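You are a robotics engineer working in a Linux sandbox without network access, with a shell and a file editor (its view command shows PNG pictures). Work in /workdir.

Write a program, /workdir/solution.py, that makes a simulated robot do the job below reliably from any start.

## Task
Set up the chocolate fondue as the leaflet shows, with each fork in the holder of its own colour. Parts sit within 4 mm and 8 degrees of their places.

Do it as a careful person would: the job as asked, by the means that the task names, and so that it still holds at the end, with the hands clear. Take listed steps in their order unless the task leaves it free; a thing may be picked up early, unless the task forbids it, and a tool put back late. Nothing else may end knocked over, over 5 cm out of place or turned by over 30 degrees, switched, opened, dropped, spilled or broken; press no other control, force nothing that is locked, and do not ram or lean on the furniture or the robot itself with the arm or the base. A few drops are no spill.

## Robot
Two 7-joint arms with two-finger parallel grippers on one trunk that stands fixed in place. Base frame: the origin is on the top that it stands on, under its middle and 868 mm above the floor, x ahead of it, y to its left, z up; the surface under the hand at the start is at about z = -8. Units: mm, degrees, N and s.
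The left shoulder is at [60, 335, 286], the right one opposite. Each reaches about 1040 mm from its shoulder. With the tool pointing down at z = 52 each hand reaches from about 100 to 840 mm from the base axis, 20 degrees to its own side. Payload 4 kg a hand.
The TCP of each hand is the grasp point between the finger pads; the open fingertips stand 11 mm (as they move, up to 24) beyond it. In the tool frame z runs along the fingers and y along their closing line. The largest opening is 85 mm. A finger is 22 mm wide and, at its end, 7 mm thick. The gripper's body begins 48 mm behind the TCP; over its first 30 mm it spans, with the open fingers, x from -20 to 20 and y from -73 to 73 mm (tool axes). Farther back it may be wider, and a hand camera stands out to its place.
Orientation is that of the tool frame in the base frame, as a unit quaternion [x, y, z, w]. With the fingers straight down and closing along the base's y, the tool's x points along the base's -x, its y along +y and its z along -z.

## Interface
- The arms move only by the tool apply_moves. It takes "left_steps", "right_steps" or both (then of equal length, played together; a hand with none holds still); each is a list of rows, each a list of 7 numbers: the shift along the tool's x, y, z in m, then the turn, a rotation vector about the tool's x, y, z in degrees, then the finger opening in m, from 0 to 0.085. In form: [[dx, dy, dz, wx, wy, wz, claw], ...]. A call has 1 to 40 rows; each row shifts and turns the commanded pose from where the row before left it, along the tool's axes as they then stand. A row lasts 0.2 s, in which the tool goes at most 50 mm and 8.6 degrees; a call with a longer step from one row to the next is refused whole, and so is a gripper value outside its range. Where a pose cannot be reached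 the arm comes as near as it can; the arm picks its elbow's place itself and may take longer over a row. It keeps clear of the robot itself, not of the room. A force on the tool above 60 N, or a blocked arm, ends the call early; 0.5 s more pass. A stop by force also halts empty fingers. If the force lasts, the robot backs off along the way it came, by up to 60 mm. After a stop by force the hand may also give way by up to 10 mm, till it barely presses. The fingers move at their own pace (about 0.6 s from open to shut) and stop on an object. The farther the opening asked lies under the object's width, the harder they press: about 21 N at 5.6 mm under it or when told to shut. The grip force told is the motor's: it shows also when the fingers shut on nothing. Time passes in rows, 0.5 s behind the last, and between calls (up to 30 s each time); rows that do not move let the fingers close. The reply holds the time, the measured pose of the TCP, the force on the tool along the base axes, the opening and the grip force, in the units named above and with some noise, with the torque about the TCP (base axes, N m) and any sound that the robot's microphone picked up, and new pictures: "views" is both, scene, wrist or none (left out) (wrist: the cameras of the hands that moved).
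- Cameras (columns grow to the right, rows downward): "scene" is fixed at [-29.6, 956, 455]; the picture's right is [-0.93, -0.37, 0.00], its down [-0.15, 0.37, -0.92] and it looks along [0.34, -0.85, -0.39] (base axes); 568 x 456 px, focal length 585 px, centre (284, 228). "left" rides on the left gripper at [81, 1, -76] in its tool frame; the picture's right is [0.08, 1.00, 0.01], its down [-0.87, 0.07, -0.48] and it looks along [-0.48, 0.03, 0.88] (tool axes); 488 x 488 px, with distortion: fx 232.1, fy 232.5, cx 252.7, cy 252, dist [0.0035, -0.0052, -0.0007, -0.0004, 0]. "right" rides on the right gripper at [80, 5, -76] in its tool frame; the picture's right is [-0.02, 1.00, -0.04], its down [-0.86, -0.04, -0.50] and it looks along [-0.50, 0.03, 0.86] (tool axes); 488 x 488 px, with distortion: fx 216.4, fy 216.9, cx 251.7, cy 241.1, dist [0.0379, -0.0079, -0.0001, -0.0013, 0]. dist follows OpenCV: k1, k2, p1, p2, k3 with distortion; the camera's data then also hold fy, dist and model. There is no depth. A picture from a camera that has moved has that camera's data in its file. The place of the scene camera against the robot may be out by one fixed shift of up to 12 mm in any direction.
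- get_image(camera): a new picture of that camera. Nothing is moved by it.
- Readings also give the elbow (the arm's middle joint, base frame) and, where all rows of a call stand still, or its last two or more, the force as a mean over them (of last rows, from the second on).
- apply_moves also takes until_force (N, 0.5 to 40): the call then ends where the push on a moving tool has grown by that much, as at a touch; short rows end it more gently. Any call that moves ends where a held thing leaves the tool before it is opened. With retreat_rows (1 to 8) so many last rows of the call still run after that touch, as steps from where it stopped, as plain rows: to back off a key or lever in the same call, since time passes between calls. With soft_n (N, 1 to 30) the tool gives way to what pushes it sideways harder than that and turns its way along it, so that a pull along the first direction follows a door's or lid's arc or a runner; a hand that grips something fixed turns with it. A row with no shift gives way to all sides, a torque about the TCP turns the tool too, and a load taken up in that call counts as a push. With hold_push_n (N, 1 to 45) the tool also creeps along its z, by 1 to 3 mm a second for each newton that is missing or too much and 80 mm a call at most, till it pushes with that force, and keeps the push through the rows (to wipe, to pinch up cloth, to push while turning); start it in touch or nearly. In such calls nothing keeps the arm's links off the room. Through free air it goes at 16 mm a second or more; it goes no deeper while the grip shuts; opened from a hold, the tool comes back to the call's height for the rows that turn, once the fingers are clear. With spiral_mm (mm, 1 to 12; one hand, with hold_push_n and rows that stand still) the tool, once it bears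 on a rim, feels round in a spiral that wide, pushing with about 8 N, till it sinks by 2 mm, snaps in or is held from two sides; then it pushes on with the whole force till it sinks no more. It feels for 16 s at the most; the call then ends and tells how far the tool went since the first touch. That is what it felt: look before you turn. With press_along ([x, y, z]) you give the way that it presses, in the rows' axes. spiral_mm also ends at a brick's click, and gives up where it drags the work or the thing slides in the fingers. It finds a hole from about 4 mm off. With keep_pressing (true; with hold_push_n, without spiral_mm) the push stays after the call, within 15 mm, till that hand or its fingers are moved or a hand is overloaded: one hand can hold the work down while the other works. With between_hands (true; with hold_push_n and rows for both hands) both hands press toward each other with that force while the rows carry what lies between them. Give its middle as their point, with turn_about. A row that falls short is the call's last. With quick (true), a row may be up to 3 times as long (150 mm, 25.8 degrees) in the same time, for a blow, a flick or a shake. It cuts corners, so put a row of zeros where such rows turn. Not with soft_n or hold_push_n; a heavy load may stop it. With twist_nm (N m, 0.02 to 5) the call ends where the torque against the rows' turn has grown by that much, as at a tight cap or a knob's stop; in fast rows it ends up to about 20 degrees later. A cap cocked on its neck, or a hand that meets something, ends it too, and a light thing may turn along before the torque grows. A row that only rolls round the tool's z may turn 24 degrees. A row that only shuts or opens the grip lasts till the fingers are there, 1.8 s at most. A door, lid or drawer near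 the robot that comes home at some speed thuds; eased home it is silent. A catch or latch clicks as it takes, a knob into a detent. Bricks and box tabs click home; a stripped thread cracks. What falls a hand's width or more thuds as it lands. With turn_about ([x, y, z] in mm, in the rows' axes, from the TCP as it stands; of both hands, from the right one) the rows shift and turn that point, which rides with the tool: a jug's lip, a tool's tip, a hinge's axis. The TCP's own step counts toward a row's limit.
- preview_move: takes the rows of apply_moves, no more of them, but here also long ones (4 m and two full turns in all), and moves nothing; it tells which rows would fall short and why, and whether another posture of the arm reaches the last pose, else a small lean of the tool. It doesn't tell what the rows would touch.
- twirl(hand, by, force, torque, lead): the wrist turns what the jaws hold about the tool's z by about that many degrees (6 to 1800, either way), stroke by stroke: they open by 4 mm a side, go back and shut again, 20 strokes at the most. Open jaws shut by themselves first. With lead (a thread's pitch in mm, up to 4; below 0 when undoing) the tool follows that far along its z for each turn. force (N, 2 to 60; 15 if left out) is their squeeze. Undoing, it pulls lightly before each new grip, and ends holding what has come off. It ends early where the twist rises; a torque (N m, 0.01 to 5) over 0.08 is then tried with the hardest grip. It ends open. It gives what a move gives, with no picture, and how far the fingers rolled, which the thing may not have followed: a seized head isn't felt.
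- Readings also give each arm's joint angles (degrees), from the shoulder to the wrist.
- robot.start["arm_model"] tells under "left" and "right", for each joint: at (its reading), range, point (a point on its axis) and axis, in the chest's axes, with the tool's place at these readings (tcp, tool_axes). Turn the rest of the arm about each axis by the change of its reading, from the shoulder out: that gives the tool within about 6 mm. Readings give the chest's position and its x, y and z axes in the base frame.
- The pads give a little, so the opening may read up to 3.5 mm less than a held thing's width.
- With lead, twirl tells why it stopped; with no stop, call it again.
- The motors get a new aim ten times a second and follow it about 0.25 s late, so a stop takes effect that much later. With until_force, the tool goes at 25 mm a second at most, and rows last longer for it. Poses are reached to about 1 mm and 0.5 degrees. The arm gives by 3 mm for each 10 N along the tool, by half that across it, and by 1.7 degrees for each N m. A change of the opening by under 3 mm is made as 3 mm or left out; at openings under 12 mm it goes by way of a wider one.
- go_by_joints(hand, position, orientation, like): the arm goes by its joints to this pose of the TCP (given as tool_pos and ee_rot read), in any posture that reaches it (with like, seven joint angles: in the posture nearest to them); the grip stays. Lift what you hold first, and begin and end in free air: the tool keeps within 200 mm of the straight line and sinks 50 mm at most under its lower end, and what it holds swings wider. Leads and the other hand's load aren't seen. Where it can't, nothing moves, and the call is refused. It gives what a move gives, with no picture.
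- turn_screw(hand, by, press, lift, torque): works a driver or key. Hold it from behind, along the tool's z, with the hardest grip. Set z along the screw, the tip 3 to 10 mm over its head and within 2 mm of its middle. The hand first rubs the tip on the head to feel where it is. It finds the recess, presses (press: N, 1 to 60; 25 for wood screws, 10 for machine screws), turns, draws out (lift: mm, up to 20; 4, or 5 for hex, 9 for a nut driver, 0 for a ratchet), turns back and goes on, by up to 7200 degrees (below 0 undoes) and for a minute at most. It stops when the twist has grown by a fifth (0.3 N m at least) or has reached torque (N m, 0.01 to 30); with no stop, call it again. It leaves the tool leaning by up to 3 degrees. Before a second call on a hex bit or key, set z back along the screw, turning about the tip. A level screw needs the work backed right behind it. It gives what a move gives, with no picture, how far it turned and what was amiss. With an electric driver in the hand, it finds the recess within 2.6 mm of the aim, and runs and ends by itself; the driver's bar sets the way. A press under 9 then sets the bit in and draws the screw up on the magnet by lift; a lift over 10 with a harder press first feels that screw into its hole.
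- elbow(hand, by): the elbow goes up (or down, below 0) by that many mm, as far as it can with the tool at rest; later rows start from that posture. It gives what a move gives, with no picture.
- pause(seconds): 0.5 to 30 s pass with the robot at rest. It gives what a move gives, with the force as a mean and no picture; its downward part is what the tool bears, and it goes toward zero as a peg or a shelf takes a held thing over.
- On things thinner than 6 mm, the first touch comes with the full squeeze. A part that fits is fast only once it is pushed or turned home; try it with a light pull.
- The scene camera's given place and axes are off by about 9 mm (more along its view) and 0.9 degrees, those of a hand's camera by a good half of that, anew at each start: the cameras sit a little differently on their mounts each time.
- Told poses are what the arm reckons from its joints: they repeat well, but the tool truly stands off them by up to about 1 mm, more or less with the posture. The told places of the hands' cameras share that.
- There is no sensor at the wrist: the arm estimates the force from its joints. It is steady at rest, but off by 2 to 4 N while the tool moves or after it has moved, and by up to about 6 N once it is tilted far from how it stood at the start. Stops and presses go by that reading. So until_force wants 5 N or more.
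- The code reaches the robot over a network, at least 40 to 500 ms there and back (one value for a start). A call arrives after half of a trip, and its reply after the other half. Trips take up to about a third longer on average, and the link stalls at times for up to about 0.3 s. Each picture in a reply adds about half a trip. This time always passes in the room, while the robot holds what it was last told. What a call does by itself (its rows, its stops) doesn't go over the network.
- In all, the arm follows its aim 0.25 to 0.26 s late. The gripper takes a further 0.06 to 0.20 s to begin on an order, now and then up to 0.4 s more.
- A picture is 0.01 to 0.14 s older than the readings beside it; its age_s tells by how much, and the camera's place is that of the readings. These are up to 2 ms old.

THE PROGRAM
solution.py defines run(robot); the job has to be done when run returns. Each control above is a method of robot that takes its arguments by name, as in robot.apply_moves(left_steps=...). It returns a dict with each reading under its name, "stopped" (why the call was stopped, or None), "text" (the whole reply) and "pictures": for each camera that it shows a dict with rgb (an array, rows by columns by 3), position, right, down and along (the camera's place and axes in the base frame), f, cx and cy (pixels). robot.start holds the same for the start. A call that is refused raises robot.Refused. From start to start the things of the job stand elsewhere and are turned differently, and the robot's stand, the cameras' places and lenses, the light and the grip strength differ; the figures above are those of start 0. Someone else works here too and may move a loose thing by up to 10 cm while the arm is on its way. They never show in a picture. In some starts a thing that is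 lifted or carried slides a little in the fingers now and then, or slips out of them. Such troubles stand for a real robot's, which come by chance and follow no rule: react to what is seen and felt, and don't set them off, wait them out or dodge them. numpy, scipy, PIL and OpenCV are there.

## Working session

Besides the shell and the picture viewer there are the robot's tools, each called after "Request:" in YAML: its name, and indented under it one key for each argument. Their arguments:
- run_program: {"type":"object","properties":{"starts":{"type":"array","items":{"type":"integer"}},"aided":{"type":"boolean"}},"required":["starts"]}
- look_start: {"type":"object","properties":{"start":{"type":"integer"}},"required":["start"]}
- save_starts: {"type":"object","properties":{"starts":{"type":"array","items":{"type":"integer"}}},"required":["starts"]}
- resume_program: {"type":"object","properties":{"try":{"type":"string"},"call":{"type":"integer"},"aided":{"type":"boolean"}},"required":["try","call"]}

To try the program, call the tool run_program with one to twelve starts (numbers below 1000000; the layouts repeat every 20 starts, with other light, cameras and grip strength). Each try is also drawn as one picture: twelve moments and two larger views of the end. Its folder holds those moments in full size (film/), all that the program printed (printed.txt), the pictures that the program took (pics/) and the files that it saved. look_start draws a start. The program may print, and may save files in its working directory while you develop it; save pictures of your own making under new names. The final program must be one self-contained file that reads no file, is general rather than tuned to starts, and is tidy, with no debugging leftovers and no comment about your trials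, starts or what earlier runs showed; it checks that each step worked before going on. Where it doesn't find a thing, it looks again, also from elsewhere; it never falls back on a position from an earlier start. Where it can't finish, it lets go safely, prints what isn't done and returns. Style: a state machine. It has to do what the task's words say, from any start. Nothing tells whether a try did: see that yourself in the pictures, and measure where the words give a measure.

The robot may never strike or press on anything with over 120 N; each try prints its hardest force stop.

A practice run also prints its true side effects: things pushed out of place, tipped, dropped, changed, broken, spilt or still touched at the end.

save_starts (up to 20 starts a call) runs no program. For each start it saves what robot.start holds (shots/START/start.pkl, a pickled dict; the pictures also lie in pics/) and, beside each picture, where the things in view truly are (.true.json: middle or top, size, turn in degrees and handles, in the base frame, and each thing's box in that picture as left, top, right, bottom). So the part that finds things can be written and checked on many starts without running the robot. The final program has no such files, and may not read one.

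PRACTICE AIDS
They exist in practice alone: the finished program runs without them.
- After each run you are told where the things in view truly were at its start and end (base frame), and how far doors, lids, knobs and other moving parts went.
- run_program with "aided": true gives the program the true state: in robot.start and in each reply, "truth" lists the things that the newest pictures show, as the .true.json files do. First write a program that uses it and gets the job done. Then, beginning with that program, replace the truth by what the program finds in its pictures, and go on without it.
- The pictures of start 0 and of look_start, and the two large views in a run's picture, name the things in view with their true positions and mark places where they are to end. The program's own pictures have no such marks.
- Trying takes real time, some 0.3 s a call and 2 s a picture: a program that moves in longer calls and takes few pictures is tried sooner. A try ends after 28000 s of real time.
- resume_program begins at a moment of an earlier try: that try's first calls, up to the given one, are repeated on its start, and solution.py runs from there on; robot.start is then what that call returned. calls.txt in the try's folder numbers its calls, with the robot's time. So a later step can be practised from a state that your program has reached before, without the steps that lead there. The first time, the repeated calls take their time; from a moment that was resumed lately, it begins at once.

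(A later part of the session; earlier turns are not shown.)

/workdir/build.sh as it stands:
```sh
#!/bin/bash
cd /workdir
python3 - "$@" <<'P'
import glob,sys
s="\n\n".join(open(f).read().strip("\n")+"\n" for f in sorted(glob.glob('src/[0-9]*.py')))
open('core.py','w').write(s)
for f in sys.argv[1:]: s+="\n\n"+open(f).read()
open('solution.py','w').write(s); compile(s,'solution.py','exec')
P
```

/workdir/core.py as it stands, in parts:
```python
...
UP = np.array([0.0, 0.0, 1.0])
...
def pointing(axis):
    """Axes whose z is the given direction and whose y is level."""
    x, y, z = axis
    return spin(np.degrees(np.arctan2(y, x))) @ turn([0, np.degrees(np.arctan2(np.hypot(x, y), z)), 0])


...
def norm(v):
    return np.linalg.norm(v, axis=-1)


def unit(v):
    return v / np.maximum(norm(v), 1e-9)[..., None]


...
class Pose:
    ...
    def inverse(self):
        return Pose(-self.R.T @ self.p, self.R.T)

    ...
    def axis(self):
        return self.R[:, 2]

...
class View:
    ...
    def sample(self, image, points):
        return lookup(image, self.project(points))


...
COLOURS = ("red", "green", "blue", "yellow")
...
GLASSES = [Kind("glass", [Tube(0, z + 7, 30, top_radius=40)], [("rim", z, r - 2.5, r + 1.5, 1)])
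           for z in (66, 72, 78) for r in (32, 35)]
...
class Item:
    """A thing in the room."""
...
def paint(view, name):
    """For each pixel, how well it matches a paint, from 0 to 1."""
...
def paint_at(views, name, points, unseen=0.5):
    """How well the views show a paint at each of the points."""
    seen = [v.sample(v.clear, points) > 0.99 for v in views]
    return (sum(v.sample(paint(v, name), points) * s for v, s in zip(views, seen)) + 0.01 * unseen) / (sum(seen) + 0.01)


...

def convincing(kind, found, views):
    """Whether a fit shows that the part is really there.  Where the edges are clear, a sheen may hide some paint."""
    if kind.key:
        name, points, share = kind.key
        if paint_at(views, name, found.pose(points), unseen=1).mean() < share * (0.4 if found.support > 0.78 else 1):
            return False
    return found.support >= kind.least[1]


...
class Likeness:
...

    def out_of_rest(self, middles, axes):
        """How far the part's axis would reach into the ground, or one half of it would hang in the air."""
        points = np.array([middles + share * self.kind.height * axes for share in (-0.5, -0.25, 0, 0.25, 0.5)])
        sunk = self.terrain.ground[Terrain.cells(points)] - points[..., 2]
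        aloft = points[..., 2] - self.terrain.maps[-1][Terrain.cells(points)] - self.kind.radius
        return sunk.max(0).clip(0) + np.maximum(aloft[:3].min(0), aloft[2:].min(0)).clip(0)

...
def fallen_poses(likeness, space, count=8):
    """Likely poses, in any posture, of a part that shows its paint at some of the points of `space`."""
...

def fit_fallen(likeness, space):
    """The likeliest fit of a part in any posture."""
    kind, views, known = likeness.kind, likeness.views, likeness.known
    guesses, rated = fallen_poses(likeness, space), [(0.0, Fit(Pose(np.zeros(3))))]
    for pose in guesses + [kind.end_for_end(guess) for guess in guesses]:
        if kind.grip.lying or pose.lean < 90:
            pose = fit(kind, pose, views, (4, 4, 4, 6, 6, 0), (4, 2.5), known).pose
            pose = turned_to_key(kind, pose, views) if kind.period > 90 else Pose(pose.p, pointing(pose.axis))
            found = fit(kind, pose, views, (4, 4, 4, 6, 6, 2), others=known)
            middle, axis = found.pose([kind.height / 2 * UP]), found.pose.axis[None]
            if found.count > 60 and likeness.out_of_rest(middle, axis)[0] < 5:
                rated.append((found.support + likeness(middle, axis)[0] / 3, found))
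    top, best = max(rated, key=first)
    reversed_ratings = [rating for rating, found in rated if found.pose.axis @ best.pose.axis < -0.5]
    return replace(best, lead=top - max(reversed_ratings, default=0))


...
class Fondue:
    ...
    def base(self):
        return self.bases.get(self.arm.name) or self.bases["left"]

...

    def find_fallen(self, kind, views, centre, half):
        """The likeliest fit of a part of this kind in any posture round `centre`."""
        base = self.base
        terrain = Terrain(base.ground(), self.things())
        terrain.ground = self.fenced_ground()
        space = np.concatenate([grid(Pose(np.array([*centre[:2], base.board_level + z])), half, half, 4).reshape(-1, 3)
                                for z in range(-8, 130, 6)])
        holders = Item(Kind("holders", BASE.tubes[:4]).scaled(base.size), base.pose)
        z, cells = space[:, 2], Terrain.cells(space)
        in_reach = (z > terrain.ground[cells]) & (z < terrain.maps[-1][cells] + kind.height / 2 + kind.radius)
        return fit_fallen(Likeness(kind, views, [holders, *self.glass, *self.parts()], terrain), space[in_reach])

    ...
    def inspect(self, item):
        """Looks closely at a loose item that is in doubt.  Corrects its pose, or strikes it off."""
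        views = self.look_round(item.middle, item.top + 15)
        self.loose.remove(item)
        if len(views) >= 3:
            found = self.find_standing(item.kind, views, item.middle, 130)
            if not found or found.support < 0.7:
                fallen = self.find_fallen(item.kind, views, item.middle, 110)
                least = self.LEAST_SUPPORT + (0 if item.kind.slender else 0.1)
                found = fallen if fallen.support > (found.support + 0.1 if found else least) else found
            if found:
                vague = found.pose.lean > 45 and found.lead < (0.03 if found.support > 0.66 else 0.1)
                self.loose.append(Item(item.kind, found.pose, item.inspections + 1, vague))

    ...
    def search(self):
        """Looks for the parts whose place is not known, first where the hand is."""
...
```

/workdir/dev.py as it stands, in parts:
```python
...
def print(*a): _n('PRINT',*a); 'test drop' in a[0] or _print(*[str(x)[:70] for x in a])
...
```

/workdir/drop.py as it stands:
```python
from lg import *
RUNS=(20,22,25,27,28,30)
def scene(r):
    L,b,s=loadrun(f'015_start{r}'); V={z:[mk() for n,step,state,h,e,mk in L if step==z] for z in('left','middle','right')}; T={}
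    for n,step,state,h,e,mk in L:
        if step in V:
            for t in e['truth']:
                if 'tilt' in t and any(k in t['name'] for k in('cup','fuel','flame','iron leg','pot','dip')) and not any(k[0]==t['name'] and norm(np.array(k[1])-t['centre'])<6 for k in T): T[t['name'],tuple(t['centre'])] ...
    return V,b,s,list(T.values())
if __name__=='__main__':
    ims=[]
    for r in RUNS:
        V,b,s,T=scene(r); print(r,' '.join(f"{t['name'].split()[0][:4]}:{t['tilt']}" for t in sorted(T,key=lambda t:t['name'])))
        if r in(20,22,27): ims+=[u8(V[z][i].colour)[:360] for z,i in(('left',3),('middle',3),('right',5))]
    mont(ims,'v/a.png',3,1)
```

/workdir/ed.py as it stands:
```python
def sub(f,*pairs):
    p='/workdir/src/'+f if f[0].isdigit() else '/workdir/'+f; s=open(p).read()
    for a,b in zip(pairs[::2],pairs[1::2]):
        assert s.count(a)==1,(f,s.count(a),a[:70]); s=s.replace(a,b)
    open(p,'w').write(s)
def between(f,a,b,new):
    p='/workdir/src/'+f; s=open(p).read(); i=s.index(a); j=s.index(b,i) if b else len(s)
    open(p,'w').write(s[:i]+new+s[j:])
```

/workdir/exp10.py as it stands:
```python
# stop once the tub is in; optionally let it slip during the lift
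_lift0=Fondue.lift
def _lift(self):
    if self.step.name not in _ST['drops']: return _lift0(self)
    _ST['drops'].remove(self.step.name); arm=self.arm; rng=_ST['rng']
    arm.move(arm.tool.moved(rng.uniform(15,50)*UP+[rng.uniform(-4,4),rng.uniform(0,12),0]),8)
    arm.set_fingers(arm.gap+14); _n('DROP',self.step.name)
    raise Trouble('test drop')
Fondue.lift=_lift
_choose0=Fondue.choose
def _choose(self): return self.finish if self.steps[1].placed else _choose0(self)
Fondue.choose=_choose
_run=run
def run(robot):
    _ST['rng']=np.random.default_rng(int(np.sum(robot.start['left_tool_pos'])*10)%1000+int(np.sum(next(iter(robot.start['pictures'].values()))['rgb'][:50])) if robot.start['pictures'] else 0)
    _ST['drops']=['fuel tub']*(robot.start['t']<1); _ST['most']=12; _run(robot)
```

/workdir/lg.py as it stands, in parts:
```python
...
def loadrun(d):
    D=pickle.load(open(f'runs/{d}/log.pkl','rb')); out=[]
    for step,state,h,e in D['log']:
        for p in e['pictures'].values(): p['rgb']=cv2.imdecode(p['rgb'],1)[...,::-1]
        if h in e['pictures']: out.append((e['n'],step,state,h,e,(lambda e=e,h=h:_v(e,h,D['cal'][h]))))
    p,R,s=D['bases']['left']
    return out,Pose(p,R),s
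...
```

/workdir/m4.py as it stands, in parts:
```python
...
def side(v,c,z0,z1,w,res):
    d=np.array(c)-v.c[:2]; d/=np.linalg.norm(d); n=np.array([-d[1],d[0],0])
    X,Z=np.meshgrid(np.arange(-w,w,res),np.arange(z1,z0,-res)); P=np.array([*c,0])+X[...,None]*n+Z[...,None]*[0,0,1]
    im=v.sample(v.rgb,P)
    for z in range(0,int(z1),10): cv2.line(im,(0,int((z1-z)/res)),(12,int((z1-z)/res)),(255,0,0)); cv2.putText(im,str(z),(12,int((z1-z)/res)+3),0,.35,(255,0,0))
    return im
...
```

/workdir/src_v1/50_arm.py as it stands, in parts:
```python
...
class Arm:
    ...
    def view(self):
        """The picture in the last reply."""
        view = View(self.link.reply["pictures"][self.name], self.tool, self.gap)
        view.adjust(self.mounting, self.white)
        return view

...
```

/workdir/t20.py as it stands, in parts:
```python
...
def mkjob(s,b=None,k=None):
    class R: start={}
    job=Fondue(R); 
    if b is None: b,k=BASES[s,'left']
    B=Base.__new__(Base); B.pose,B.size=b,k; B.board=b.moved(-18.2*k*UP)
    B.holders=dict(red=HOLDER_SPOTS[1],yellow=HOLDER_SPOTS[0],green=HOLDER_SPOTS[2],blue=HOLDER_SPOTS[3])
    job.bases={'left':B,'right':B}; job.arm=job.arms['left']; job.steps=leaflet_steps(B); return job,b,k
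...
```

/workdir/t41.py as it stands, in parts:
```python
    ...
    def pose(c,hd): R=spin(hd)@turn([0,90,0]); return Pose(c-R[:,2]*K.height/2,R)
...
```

```bash
cd /workdir && sed -n 160,186p runs/037_start13/log.txt | cut -c1-190; cat t18.py t25.py | head -70
```

```text
  plan fuel tub left [-118 1 12] held [-120 -20 0] open 64 cost 25.2 place [301.8 77.1 27.6] lean 0.0 yaw -27.8
== fuel tub approach t=311.0
  #128 l ap 14 p [224.0 523.0 137.8] a [-118.0 1.1 11.4] F [-0.7 -1.4 2.1] gap 70.4 j [-53 10 12 136 -22 39 21]  
  #129 l ap 1 p [224.2 523.0 138.0] a [-118.1 1.1 11.4] F [-0.7 -1.4 2.1] gap 70.4 j [-53 10 12 136 -22 39 21]  PIC
     TRUE fuel paste tub [228.0, 511.0, 19.0] z [-6.0, 44.0] tilt 24 yaw 78.0
   confirm fuel tub v1 sup 0.83 n 70 d [-0.0 0.1 0.1] -> [226.7 504.6 3.2] lean 24.4 yaw -0.0 mid [226.8 511.3 18.2]
   confirm pot ring v1 sup 0.84 n 130 d [0.8 -0.2 0.0] -> [347.0 380.5 18.6] lean 0.1 yaw -42.1 mid [347.0 380.5 22.2]
  #130 l ap 1 p [224.2 523.0 137.9] a [-118.1 1.1 11.4] F [-0.7 -1.4 2.1] gap 70.4 j [-53 10 12 136 -22 39 21]  PIC
     TRUE fuel paste tub [228.0, 511.0, 19.0] z [-6.0, 44.0] tilt 24 yaw 78.0
   confirm fuel tub v1 sup 0.75 n 72 d [0.2 0.2 0.1] -> [227.0 504.7 3.3] lean 24.4 yaw 0.0 mid [226.9 511.4 18.2]
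   confirm fuel tub v2 sup 0.81 n 140 d [0.0 0.2 0.2] -> [226.8 504.7 3.4] lean 24.4 yaw -0.0 mid [226.8 511.4 18.3]
== fuel tub grasp t=317.0
  #131 l ap 2 p [224.2 523.0 137.9] a [-118.1 1.1 11.4] F [-0.7 -1.4 2.1] gap 64.3 j [-53 10 12 136 -22 39 21]  
  #132 l ap 19 until p [226.3 522.4 53.0] a [-118.0 1.3 11.7] F [-0.5 -1.9 1.5] gap 64.3 j [-63 26 1 141 -41 19 42] STOP stopped in row 19 (left hand): the force on the tool changed by as mu
  #133 l ap 3 until p [225.6 523.0 48.6] a [-118.1 1.3 11.5] F [-0.6 -0.5 4.4] gap 65.6 j [-64 27 0 141 -42 17 42]  
  #134 l ap 2 p [225.1 522.1 48.2] a [-118.1 1.6 11.6] F [-0.2 0.2 0.6] gap 0.0 j [-64 27 0 141 -42 18 42]  
PRINT fuel tub: the fingers shut to 0.0 mm
== fuel tub recover t=325.9
  #135 l ap 2 p [225.3 522.2 48.2] a [-118.0 1.5 11.8] F [0.1 0.4 0.7] gap 8.0 j [-64 27 -0 141 -42 17 43]  
  #136 l ap 7 until p [225.2 521.8 108.0] a [-118.1 1.3 12.0] F [-1.0 -1.7 0.2] gap 8.0 j [-55 15 11 138 -28 32 28]  
== fuel tub search t=330.5
   confirm flame ring v6 sup 0.91 n 453 d [0.1 0.1 -0.1] -> [211.1 266.6 7.8] lean 0.4 yaw -8.3 mid [211.1 266.6 16.5]
   confirm leg v6 sup 0.82 n 285 d [0.4 0.0 0.1] -> [424.0 238.0 7.6] lean 0.5 yaw 0.0 mid [423.7 238.3 55.6]
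   confirm leg v6 sup 0.71 n 312 d [0.4 -0.1 0.2] -> [363.5 227.6 7.8] lean 0.1 yaw 0.0 mid [363.4 227.6 55.7]
   confirm leg v6 sup 0.69 n 376 d [0.5 -0.2 0.3] -> [305.7 226.4 8.3] lean 0.5 yaw 0.0 mid [305.6 226.8 56.3]
   confirm pot ring v6 sup 0.92 n 1161 d [0.2 0.2 -0.1] -> [346.5 380.9 18.5] lean 0.1 yaw -42.0 mid [346.5 380.9 22.2]
   standing fuel tub 0.78 [184.3 520.2 -4.3] lean 0.5 yaw -0.0
from drop import *
import sys,time
KINDS=[(CUP,'cup'),(TUB,'fuel'),(FLAME,'flame'),(LEG,'leg'),(RING,'pot ring'),(POT,'chocolate pot')]+[(FORKS[c],c+' dip') for c in COLOURS]
Z={'left':330,'middle':0,'right':-300}
for r in map(int,sys.argv[2:]):
  V,b,s,T=scene(r); zb=b.p[2]-18.2*s; known=[Item(Kind("h",BASE.tubes[:4]).scaled(s),b)]; B=Base.__new__(Base); B.pose,B.size=b,s; G=B.ground(); G=np.where(G>b.p[2]+1,zb-12,G)
  zone=lambda t:min(Z,key=lambda z:abs(b.p[1]+Z[z]-t['centre'][1]))
  for kind,name in KINDS:
    for t in T:
      if name in t['name'] and t['tilt']<=8: K=kind.scaled(s); known.append(Item(K,settle(K,candidates(K,V[zone(t)],np.r_[(potc(t) if kind is POT else t['centre'])[:2],t['foot_top_z'][0]],(15,15),1)[0][1],V[zone(t)]).pose))
  for kind,name in [KINDS[int(i)] for i in sys.argv[1]]:
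    K=kind.scaled(s); TT=[t for t in T if name in t['name']]
    for z in [zone(t) for t in TT if t['tilt']>8]:
      t0=time.time()
      sp=np.concatenate([grid(Pose(np.array([300,b.p[1]+Z[z],zb+h])),190,220,4).reshape(-1,3) for h in range(-8,75,5)])
      sp=sp[sp[:,2]>B.ground()[Terrain.cells(sp)]]
      o=[]; best=None
      for sc,p in fallen_poses(K,V[z],sp,known,G):
        f=fit(K,p,V[z],(4,4,4,6,6,0),others=known)
        if K.period>90: f=fit(K,turned_to_key(K,f.pose,V[z]),V[z],(4,4,4,6,6,3),others=known)
        c=f.pose(K.height/2*UP); t=min(TT,key=lambda t:norm(c-t['centre']))
        o.append(f"{sc:.2f}/{f.support:.2f}(d{norm(c-(potc(t) if kind is POT else t['centre'])):.0f} l{f.pose.lean-t['tilt']:.0f})")
        if best is None or sc+2*f.support>best[0]: best=sc+2*f.support,f,len(o)-1
      known.append(Item(K,best[1].pose))
      print(r,name[:5],z[0],[t['tilt'] for t in TT],o.pop(best[2]),'|',' '.join(o[:1]),flush=True)
  pickle.dump(known,open(f'known{r}.pkl','wb'))
from t20 import *
from drop import *
KINDS=[(CUP,'cup'),(TUB,'fuel'),(FLAME,'flame'),(LEG,'leg'),(RING,'pot ring'),(POT,'chocolate pot')]+[(FORKS[c],c+' dip') for c in COLOURS]
Z=Fondue.ZONES
for r in map(int,sys.argv[1:]):
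  V,b,s,T=scene(r); job,b,s=mkjob(0,b,s); zone=lambda t:min(Z,key=lambda z:abs(b.p[1]+Z[z]-t['centre'][1])); o=[]
  for kind,name in KINDS:
    for t in T:
      if name in t['name'] and t['tilt']<=8: K=kind.scaled(s); job.loose.append(Item(K,settle(K,candidates(K,V[zone(t)],np.r_[(potc(t) if kind is POT else t['centre'])[:2],t['foot_top_z'][0]],(15,15),1)[0][1],V[zone(t)]).pose))
  for kind,name in KINDS:
    K=kind.scaled(s); TT=[t for t in T if name in t['name']]
    for z in [zone(t) for t in TT if t['tilt']>8]:
      F=job.find_fallen(K,V[z],np.array([320,b.p[1]+Z[z],0]),210)
      if not F: o.append(name[:4]+':-'); continue
      f=F[0]; c=f.pose(K.height/2*UP); t=min(TT,key=lambda t:norm(c-t['centre'])); d=norm(c-(potc(t) if kind is POT else t['centre']))
      riv=max([g.support for g in F if g.pose.axis@f.pose.axis<-.9],default=0); far=max([g.support for g in F if norm(g.pose(K.height/2*UP)-c)>40],default=0)
      if d<10: job.loose.append(Item(K,f.pose))
      o.append(f"{name[:4]}{t['tilt']}{z[0]}:{f.support:.2f}/r{riv:.2f}/f{far:.2f}"+(f"(BAD d{d:.0f} l{f.pose.lean:.0f})" if d>5 or abs(f.pose.lean-t['tilt'])>6 else ''))
  print(r,' '.join(o).replace('0.','.'),flush=True)
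```

```bash
cd /workdir && cp core.py /tmp/core_old.py && python3 - <<'E'
from ed import *
between('40_fit.py','def convincing(',None,'''def key_share(kind, pose, views, unseen):
    """The share of a part's key points that show their paint.  Paint on its top shows only from that side."""
    name, points, _ = kind.key
    if points[:, 2].min() >= kind.height:
        views = [view for view in views if unit(view.pose.p - pose(kind.height * UP)) @ pose.axis > 0.25]
    return np.mean(paint_at(views, name, pose(points), unseen))


def convincing(kind, found, views):
    """Whether a fit shows that the part is really there.  Where the edges are clear, a sheen may hide some paint."""
    if kind.key and key_share(kind, found.pose, views, 1) < kind.key[2] * (0.4 if found.support > 0.78 else 1):
        return False
    return found.support >= kind.least[1]
''')
sub('42_tumbled.py','''                rated.append((found.support + likeness(middle, axis)[0] / 3, found))
''','''                keyed = key_share(kind, found.pose, views, 0.5) if kind.key and kind.key[2] > 0 else 0
                rated.append((found.support + likeness(middle, axis)[0] / 3 + keyed / 5, found))
''')
E
./build.sh dev.py; cat > t68.py <<'E'
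"""replay inspections of fallen parts: old vs new rating"""
from lg import *
from t20 import mkjob
import core,glob,sys,re
NM={'burner cup':'burner cup','fuel tub':'fuel paste tub','flame ring':'flame ring','leg':'iron leg','pot ring':'pot ring','pot':'chocolate pot',**{c+' fork':c+' dipping fork' for c in COLOURS}}
ks=core.key_share
for d in sys.argv[2:]:
    L,b,s=loadrun(d); job,_,_=mkjob(0,b,s); by={n:(e,mk) for n,_,_,_,e,mk in L}; txt=open(f'runs/{d}/log.txt').read(); cnt=0
    for m in re.finditer(r'INSPECT (.*?) mid \[(.*?)\](.*?)INSPECTED',txt,re.S):
        name=m[1]
        if not re.search(sys.argv[1],name) or 'fallen' not in m[3] or cnt>4: continue
        ns=[int(x) for x in re.findall(r'#(\d+) .*PIC',m[3])]; V=[by[n][1]() for n in ns]; T=sum((by[n][0].get('truth',[]) for n in ns),[])
        K=next(st.kind for st in job.steps if st.kind.name==name); c=np.array(m[2].split(),float); cnt+=1
        g=[t for t in T if t['name']=='juice glass']; job.glass=[Item(GLASSES[2],Pose(np.array([*min(g,key=lambda t:t['centre'][1])['centre'][:2],job.base.board_level])))] if g else []
        t=min([t for t in T if t['name']==NM[name]],key=lambda t:norm(c-t['centre']),default=None); o=[]
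        for f in (lambda *a:0,ks):
            core.key_share=f; r=job.find_fallen(K,V,c,110); o.append(f"{r.support:.2f} lead {r.lead:.2f} d{norm(r.pose(K.middle)-t['centre']) if t else -1:.0f} ax{r.pose.axis.round(1)}")
        print(d,name,t and t['tilt'],' | '.join(o),flush=True)
E
python3 t68.py tub 036_start182 037_start16 037_start2 037_start22 > /tmp/o0.txt 2>&1 & python3 t68.py 'fork|pot' $(grep -l "fallen .* fork\|fallen pot" runs/02[5689]_*/log.txt runs/03[23]_*/log.txt | cut -d/ -f2 | tail -9) > /tmp/o1.txt 2>&1; wait; cat /tmp/o0.txt /tmp/o1.txt
```

```text
036_start182 fuel tub 90 0.54 lead 0.18 d150 ax[ 0.7 -0.5 -0.5] | 0.54 lead 0.28 d150 ax[ 0.7 -0.5 -0.5]
036_start182 fuel tub 90 0.51 lead 0.17 d150 ax[ 0.7 -0.5 -0.5] | 0.51 lead 0.27 d150 ax[ 0.7 -0.5 -0.5]
036_start182 fuel tub 90 0.78 lead 0.04 d1 ax[ 0.1 -1.   0. ] | 0.78 lead 0.14 d1 ax[ 0.1 -1.   0. ]
036_start182 fuel tub 90 0.81 lead 0.02 d1 ax[ 0.1 -1.   0. ] | 0.81 lead 0.12 d1 ax[ 0.1 -1.   0. ]
036_start182 fuel tub 90 0.72 lead 0.15 d0 ax[-0.1  1.   0. ] | 0.72 lead 0.34 d0 ax[-0.1  1.   0. ]
037_start16 fuel tub 90 0.68 lead 0.06 d1 ax[-0.  1. -0.] | 0.71 lead 0.03 d1 ax[-0.1 -1.  -0. ]
037_start16 fuel tub 90 0.71 lead 0.13 d1 ax[-0.  1. -0.] | 0.71 lead 0.03 d1 ax[-0.  1. -0.]
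037_start16 fuel tub 90 0.74 lead 0.19 d0 ax[0. 1. 0.] | 0.74 lead 0.39 d0 ax[0. 1. 0.]
037_start16 fuel tub 90 0.76 lead 0.19 d1 ax[0. 1. 0.] | 0.76 lead 0.39 d1 ax[0. 1. 0.]
037_start2 fuel tub 90 0.80 lead 0.03 d1 ax[-0.6  0.8  0. ] | 0.80 lead 0.03 d1 ax[-0.6  0.8  0. ]
037_start2 fuel tub 90 0.82 lead 0.04 d1 ax[-0.6  0.8  0. ] | 0.82 lead 0.04 d1 ax[-0.6  0.8  0. ]
037_start2 fuel tub 90 0.79 lead 0.02 d1 ax[-0.6  0.8  0. ] | 0.83 lead 0.01 d1 ax[ 0.6 -0.8 -0. ]
037_start2 fuel tub 90 0.78 lead 0.02 d1 ax[-0.6  0.8  0. ] | 0.81 lead 0.01 d1 ax[ 0.6 -0.8  0. ]
037_start2 fuel tub 90 0.80 lead 0.03 d1 ax[-0.6  0.8  0. ] | 0.80 lead 0.14 d1 ax[-0.6  0.8  0. ]
037_start22 fuel tub 90 0.86 lead 0.03 d2 ax[ 0.5 -0.9 -0. ] | 0.86 lead 0.07 d2 ax[ 0.5 -0.9 -0. ]
037_start22 fuel tub 90 0.84 lead 0.02 d2 ax[-0.5  0.9  0. ] | 0.84 lead 0.02 d1 ax[ 0.5 -0.9  0. ]
037_start22 fuel tub 90 0.61 lead 0.22 d161 ax[ 0.7 -0.5 -0.4] | 0.61 lead 0.32 d161 ax[ 0.7 -0.5 -0.4]
037_start22 fuel tub 90 0.88 lead 0.03 d2 ax[ 0.5 -0.9  0. ] | 0.88 lead 0.08 d2 ax[ 0.5 -0.9  0. ]
037_start22 fuel tub 90 0.87 lead 0.03 d1 ax[ 0.5 -0.9  0. ] | 0.81 lead 0.01 d2 ax[-0.5  0.9  0. ]
025_start116 pot ring 37 0.85 lead 1.45 d9 ax[-0.5  0.4  0.8] | 0.85 lead 1.64 d9 ax[-0.5  0.4  0.8]
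025_start116 yellow fork 104 0.80 lead 0.84 d1 ax[-0.9  0.4 -0.3] | 0.80 lead 1.00 d1 ax[-0.9  0.4 -0.3]
025_start116 yellow fork 105 0.82 lead 1.00 d1 ax[-0.  -1.  -0.3] | 0.82 lead 1.19 d1 ax[-0.  -1.  -0.3]
025_start117 yellow fork 89 0.47 lead 0.36 d3 ax[-0.1  1.   0.1] | 0.47 lead 0.50 d3 ax[-0.1  1.   0.1]
025_start117 yellow fork 89 0.44 lead 0.23 d2 ax[-0.1  1.   0.1] | 0.44 lead 0.33 d2 ax[-0.1  1.   0.1]
025_start117 yellow fork 89 0.43 lead 0.31 d16 ax[-0.2  0.9 -0.3] | 0.43 lead 0.40 d16 ax[-0.2  0.9 -0.3]
025_start117 yellow fork 89 0.39 lead 0.18 d1 ax[-0.2  1.   0. ] | 0.39 lead 0.28 d1 ax[-0.2  1.   0. ]
025_start117 yellow fork 89 0.38 lead 0.21 d45 ax[-0.3  0.7 -0.6] | 0.39 lead 0.31 d41 ax[-0.3  0.8 -0.6]
025_start119 pot ring 7 0.88 lead 1.47 d9 ax[0.1 0.  1. ] | 0.88 lead 1.66 d9 ax[0.1 0.  1. ]
025_start119 green fork 95 0.79 lead 0.85 d1 ax[-0.8  0.6 -0.1] | 0.79 lead 1.03 d1 ax[-0.8  0.6 -0.1]
025_start119 green fork 89 0.74 lead 0.78 d1 ax[ 0.1 -1.   0. ] | 0.74 lead 0.97 d1 ax[ 0.1 -1.   0. ]
025_start120 yellow fork 89 0.39 lead 0.60 d79 ax[ 0.3  0.3 -0.9] | 0.39 lead 0.75 d79 ax[ 0.3  0.3 -0.9]
025_start120 yellow fork 89 0.39 lead 0.62 d68 ax[ 0.1  0.6 -0.8] | 0.38 lead 0.79 d79 ax[ 0.3  0.3 -0.9]
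025_start120 yellow fork 89 0.59 lead 0.49 d0 ax[0.5 0.9 0. ] | 0.59 lead 0.59 d0 ax[0.5 0.9 0. ]
025_start120 yellow fork 89 0.38 lead 0.58 d79 ax[ 0.3  0.3 -0.9] | 0.38 lead 0.76 d79 ax[ 0.3  0.3 -0.9]
025_start120 yellow fork 89 0.40 lead 0.60 d60 ax[ 0.2  0.6 -0.8] | 0.38 lead 0.76 d65 ax[ 0.2  0.5 -0.8]
Traceback (most recent call last):
  File "/workdir/t68.py", line 12, in <module>
    ns=[int(x) for x in re.findall(r'#(\d+) .*PIC',m[3])]; V=[by[n][1]() for n in ns]; T=sum((by[n][0].get('truth',[]) for n in ns),[])
                                                              ~~^^^
KeyError: 473
```

```bash
cd /workdir && python3 - <<'E'
from ed import *
sub('42_tumbled.py','''                keyed = key_share(kind, found.pose, views, 0.5) if kind.key and kind.key[2] > 0 else 0
                rated.append((found.support + likeness(middle, axis)[0] / 3 + keyed / 5, found))
''','''                rated.append((found.support + likeness(middle, axis)[0] / 3 + likeness.key_at(found.pose) / 5, found))
''','''    def out_of_rest(''','''    def key_at(self, pose):
        if not self.kind.key or self.kind.key[2] < 0:
            return 0
        points = pose(self.kind.key[1])
        views = [view for view, clear in zip(self.views, self.clear) if view.sample(clear, points).mean() > 0.5]
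        return key_share(self.kind, pose, views, 0.5)

    def out_of_rest(''','''def fit_fallen(likeness, space):
    """The likeliest fit of a part in any posture."""''','''def fit_fallen(likeness, space, hints):
    """The likeliest fit of a part in any posture.  The poses among the hints are tried too."""''',
'guesses, rated = fallen_poses(likeness, space), [','guesses, rated = [*hints, *fallen_poses(likeness, space)], [')
sub('80_task.py','def find_fallen(self, kind, views, centre, half):','def find_fallen(self, kind, views, centre, half, hints=()):','terrain), space[in_reach])','terrain), space[in_reach], hints)',
'self.find_fallen(item.kind, views, item.middle, 110)','self.find_fallen(item.kind, views, item.middle, 110, [item.pose])')
sub('t68.py',"r=job.find_fallen(K,V,c,110)","r=job.find_fallen(K,V,c,110,H if f is ks else ())","        for f in (lambda","""        a=re.findall(r'fallen '+name+r' .* \\[(.*?)\\]\\n',txt[:m.start()]); a=unit(np.array(a[-1].split(),float)) if a else UP; H=[Pose(c-K.height/2*a,pointing(a))]
        for f in (lambda""","or cnt>4: continue","or cnt>3 or any(int(x) not in by for x in re.findall(r'#(\\d+) .*PIC',m[3])): continue")
E
./build.sh dev.py; awk 'length>120' core.py
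python3 t68.py 'tub|cup' 036_start182 037_start16 037_start2 037_start22 034_start1 > /tmp/o0.txt 2>&1 & python3 t68.py 'fork|leg|flame' $(grep -l "fallen .* fork\|fallen leg\|fallen flame" runs/02[5689]_*/log.txt runs/03[23]_*/log.txt | cut -d/ -f2 | tail -9) > /tmp/o1.txt 2>&1; wait; cat /tmp/o0.txt /tmp/o1.txt
```

```text
036_start182 burner cup 0 0.55 lead 0.03 d143 ax[-1.  -0.1  0.3] | 0.55 lead 0.03 d143 ax[-1.  -0.1  0.3]
036_start182 burner cup 0 0.83 lead 0.18 d1 ax[0. 0. 1.] | 0.83 lead 0.18 d1 ax[0. 0. 1.]
036_start182 fuel tub 90 0.54 lead 0.18 d150 ax[ 0.7 -0.5 -0.5] | 0.72 lead 0.05 d1 ax[-0.4  0.9  0. ]
036_start182 fuel tub 90 0.51 lead 0.17 d150 ax[ 0.7 -0.5 -0.5] | 0.77 lead 0.09 d1 ax[-0.4  0.9  0. ]
037_start16 fuel tub 90 0.68 lead 0.06 d1 ax[-0.  1. -0.] | 0.68 lead 0.05 d1 ax[-0.  1. -0.]
037_start16 fuel tub 90 0.71 lead 0.13 d1 ax[-0.  1. -0.] | 0.71 lead 0.13 d1 ax[-0.  1. -0.]
037_start16 fuel tub 90 0.74 lead 0.19 d0 ax[0. 1. 0.] | 0.74 lead 0.39 d0 ax[0. 1. 0.]
037_start16 fuel tub 90 0.76 lead 0.19 d1 ax[0. 1. 0.] | 0.76 lead 0.39 d1 ax[0. 1. 0.]
037_start2 fuel tub 90 0.80 lead 0.03 d1 ax[-0.6  0.8  0. ] | 0.80 lead 0.13 d1 ax[-0.6  0.8  0. ]
037_start2 fuel tub 90 0.82 lead 0.04 d1 ax[-0.6  0.8  0. ] | 0.82 lead 0.14 d1 ax[-0.6  0.8  0. ]
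037_start2 fuel tub 90 0.79 lead 0.02 d1 ax[-0.6  0.8  0. ] | 0.79 lead 0.01 d1 ax[-0.6  0.8  0. ]
037_start2 fuel tub 90 0.78 lead 0.02 d1 ax[-0.6  0.8  0. ] | 0.79 lead 0.03 d1 ax[-0.6  0.8  0. ]
037_start22 fuel tub 90 0.86 lead 0.03 d2 ax[ 0.5 -0.9 -0. ] | 0.86 lead 0.03 d2 ax[ 0.5 -0.9 -0. ]
037_start22 fuel tub 90 0.84 lead 0.02 d2 ax[-0.5  0.9  0. ] | 0.84 lead 0.02 d2 ax[-0.5  0.9  0. ]
037_start22 fuel tub 90 0.61 lead 0.22 d161 ax[ 0.7 -0.5 -0.4] | 0.87 lead 0.06 d1 ax[ 0.5 -0.9  0. ]
037_start22 fuel tub 90 0.88 lead 0.03 d2 ax[ 0.5 -0.9  0. ] | 0.88 lead 0.03 d2 ax[ 0.5 -0.9  0. ]
034_start1 burner cup 0 0.72 lead 0.06 d2 ax[-0.1 -0.2 -1. ] | 0.72 lead 0.06 d2 ax[-0.1 -0.2 -1. ]
034_start1 burner cup 0 0.60 lead 0.14 d127 ax[-0.  -0.9 -0.4] | 0.60 lead 0.14 d127 ax[-0.  -0.9 -0.4]
034_start1 burner cup 0 0.70 lead 0.02 d452 ax[-0.1  0.8 -0.6] | 0.70 lead 0.02 d452 ax[-0.1  0.8 -0.6]
034_start1 burner cup 0 0.53 lead 0.16 d246 ax[-0.6  0.6 -0.5] | 0.53 lead 0.16 d246 ax[-0.6  0.6 -0.5]
025_start118 leg 90 0.41 lead 0.01 d10 ax[-0.  -1.  -0.3] | 0.41 lead 0.01 d10 ax[-0.  -1.  -0.3]
025_start118 leg 90 0.60 lead 0.17 d150 ax[0.6 0.4 0.7] | 0.60 lead 0.17 d150 ax[0.6 0.4 0.7]
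025_start118 leg 90 0.57 lead 0.03 d5 ax[-0.  -1.  -0.1] | 0.57 lead 0.03 d5 ax[-0.  -1.  -0.1]
025_start118 leg 90 0.42 lead 0.05 d8 ax[-0.  -1.  -0.3] | 0.42 lead 0.05 d8 ax[-0.  -1.  -0.3]
025_start119 leg 90 0.73 lead 0.12 d1 ax[-0.3  1.   0. ] | 0.73 lead 0.12 d1 ax[-0.3  1.   0. ]
025_start119 leg 90 0.74 lead 0.18 d1 ax[-0.1  1.   0. ] | 0.74 lead 0.18 d1 ax[-0.1  1.   0. ]
025_start119 leg 0 0.81 lead 0.16 d107 ax[-0.  0. -1.] | 0.81 lead 0.16 d107 ax[-0.  0. -1.]
025_start119 green fork 95 0.79 lead 0.85 d1 ax[-0.8  0.6 -0.1] | 0.79 lead 1.03 d1 ax[-0.8  0.6 -0.1]
025_start120 flame ring 90 0.73 lead 0.12 d1 ax[-0.9  0.5  0. ] | 0.73 lead 0.12 d1 ax[-0.9  0.5  0. ]
025_start120 flame ring 90 0.85 lead 0.19 d1 ax[ 0.1 -1.  -0. ] | 0.85 lead 0.19 d1 ax[ 0.1 -1.  -0. ]
025_start120 yellow fork 89 0.39 lead 0.60 d79 ax[ 0.3  0.3 -0.9] | 0.49 lead 0.81 d1 ax[ 0.5  0.9 -0. ]
025_start120 yellow fork 89 0.39 lead 0.62 d68 ax[ 0.1  0.6 -0.8] | 0.50 lead 0.61 d1 ax[ 0.5  0.9 -0. ]
029_start14 green fork 89 0.62 lead 0.66 d2 ax[0.9 0.5 0. ] | 0.62 lead 0.86 d2 ax[0.9 0.5 0. ]
029_start14 green fork 89 0.66 lead 0.81 d1 ax[0.9 0.5 0. ] | 0.66 lead 1.00 d1 ax[0.9 0.5 0. ]
029_start14 green fork 89 0.64 lead 0.40 d1 ax[0.9 0.5 0. ] | 0.64 lead 0.40 d1 ax[0.9 0.5 0. ]
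029_start14 green fork 89 0.64 lead 0.40 d1 ax[0.9 0.5 0. ] | 0.65 lead 0.40 d1 ax[0.9 0.5 0. ]
032_start19 leg 0 0.78 lead 0.01 d107 ax[ 0. -0. -1.] | 0.78 lead 0.01 d107 ax[ 0. -0. -1.]
033_start1 flame ring 180 0.82 lead 0.24 d0 ax[-0.  0. -1.] | 0.82 lead 0.24 d0 ax[-0.  0. -1.]
033_start1 flame ring 180 0.85 lead 0.25 d1 ax[ 0. -0. -1.] | 0.85 lead 0.25 d1 ax[ 0. -0. -1.]
033_start1 flame ring 180 0.84 lead 0.28 d1 ax[-0. -0. -1.] | 0.84 lead 0.27 d1 ax[-0. -0. -1.]
033_start1 flame ring 180 0.88 lead 0.27 d0 ax[-0.  0. -1.] | 0.88 lead 0.27 d0 ax[-0.  0. -1.]
033_start6 flame ring 140 0.85 lead 0.24 d1 ax[ 0.6 -0.1 -0.8] | 0.86 lead 0.23 d1 ax[ 0.6 -0.1 -0.8]
033_start6 flame ring 90 0.94 lead 0.21 d1 ax[0.1 1.  0. ] | 0.94 lead 0.21 d1 ax[0.1 1.  0. ]
033_start8 yellow fork 0 0.49 lead 0.00 d343 ax[ 0.1 -0.8 -0.6] | 0.42 lead 0.01 d255 ax[-0.2  0.9 -0.4]
033_start8 yellow fork 0 0.45 lead 0.07 d201 ax[ 0.1 -1.  -0. ] | 0.45 lead 0.03 d201 ax[ 0.1 -1.  -0. ]
033_start8 yellow fork 0 0.41 lead 0.15 d661 ax[ 0.1 -1.   0.1] | 0.41 lead 0.18 d661 ax[ 0.1 -1.   0.1]
033_start8 yellow fork 0 0.36 lead 0.02 d462 ax[ 0.2  1.  -0. ] | 0.36 lead 0.00 d462 ax[ 0.2  1.  -0. ]
```

```bash
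cd /workdir && python3 - <<'E'
from ed import *
sub('exp10.py',"rng.uniform(0,12),0]),8)","rng.uniform(0,12)+max(0,self.base.pose.inverse()(self.plan.item.middle)[0]+435*self.base.size-8),0]),8)","_ST['most']=12","_ST['most']=9")
E
./build.sh dev.py exp10.py
```

```text
(no output)
```

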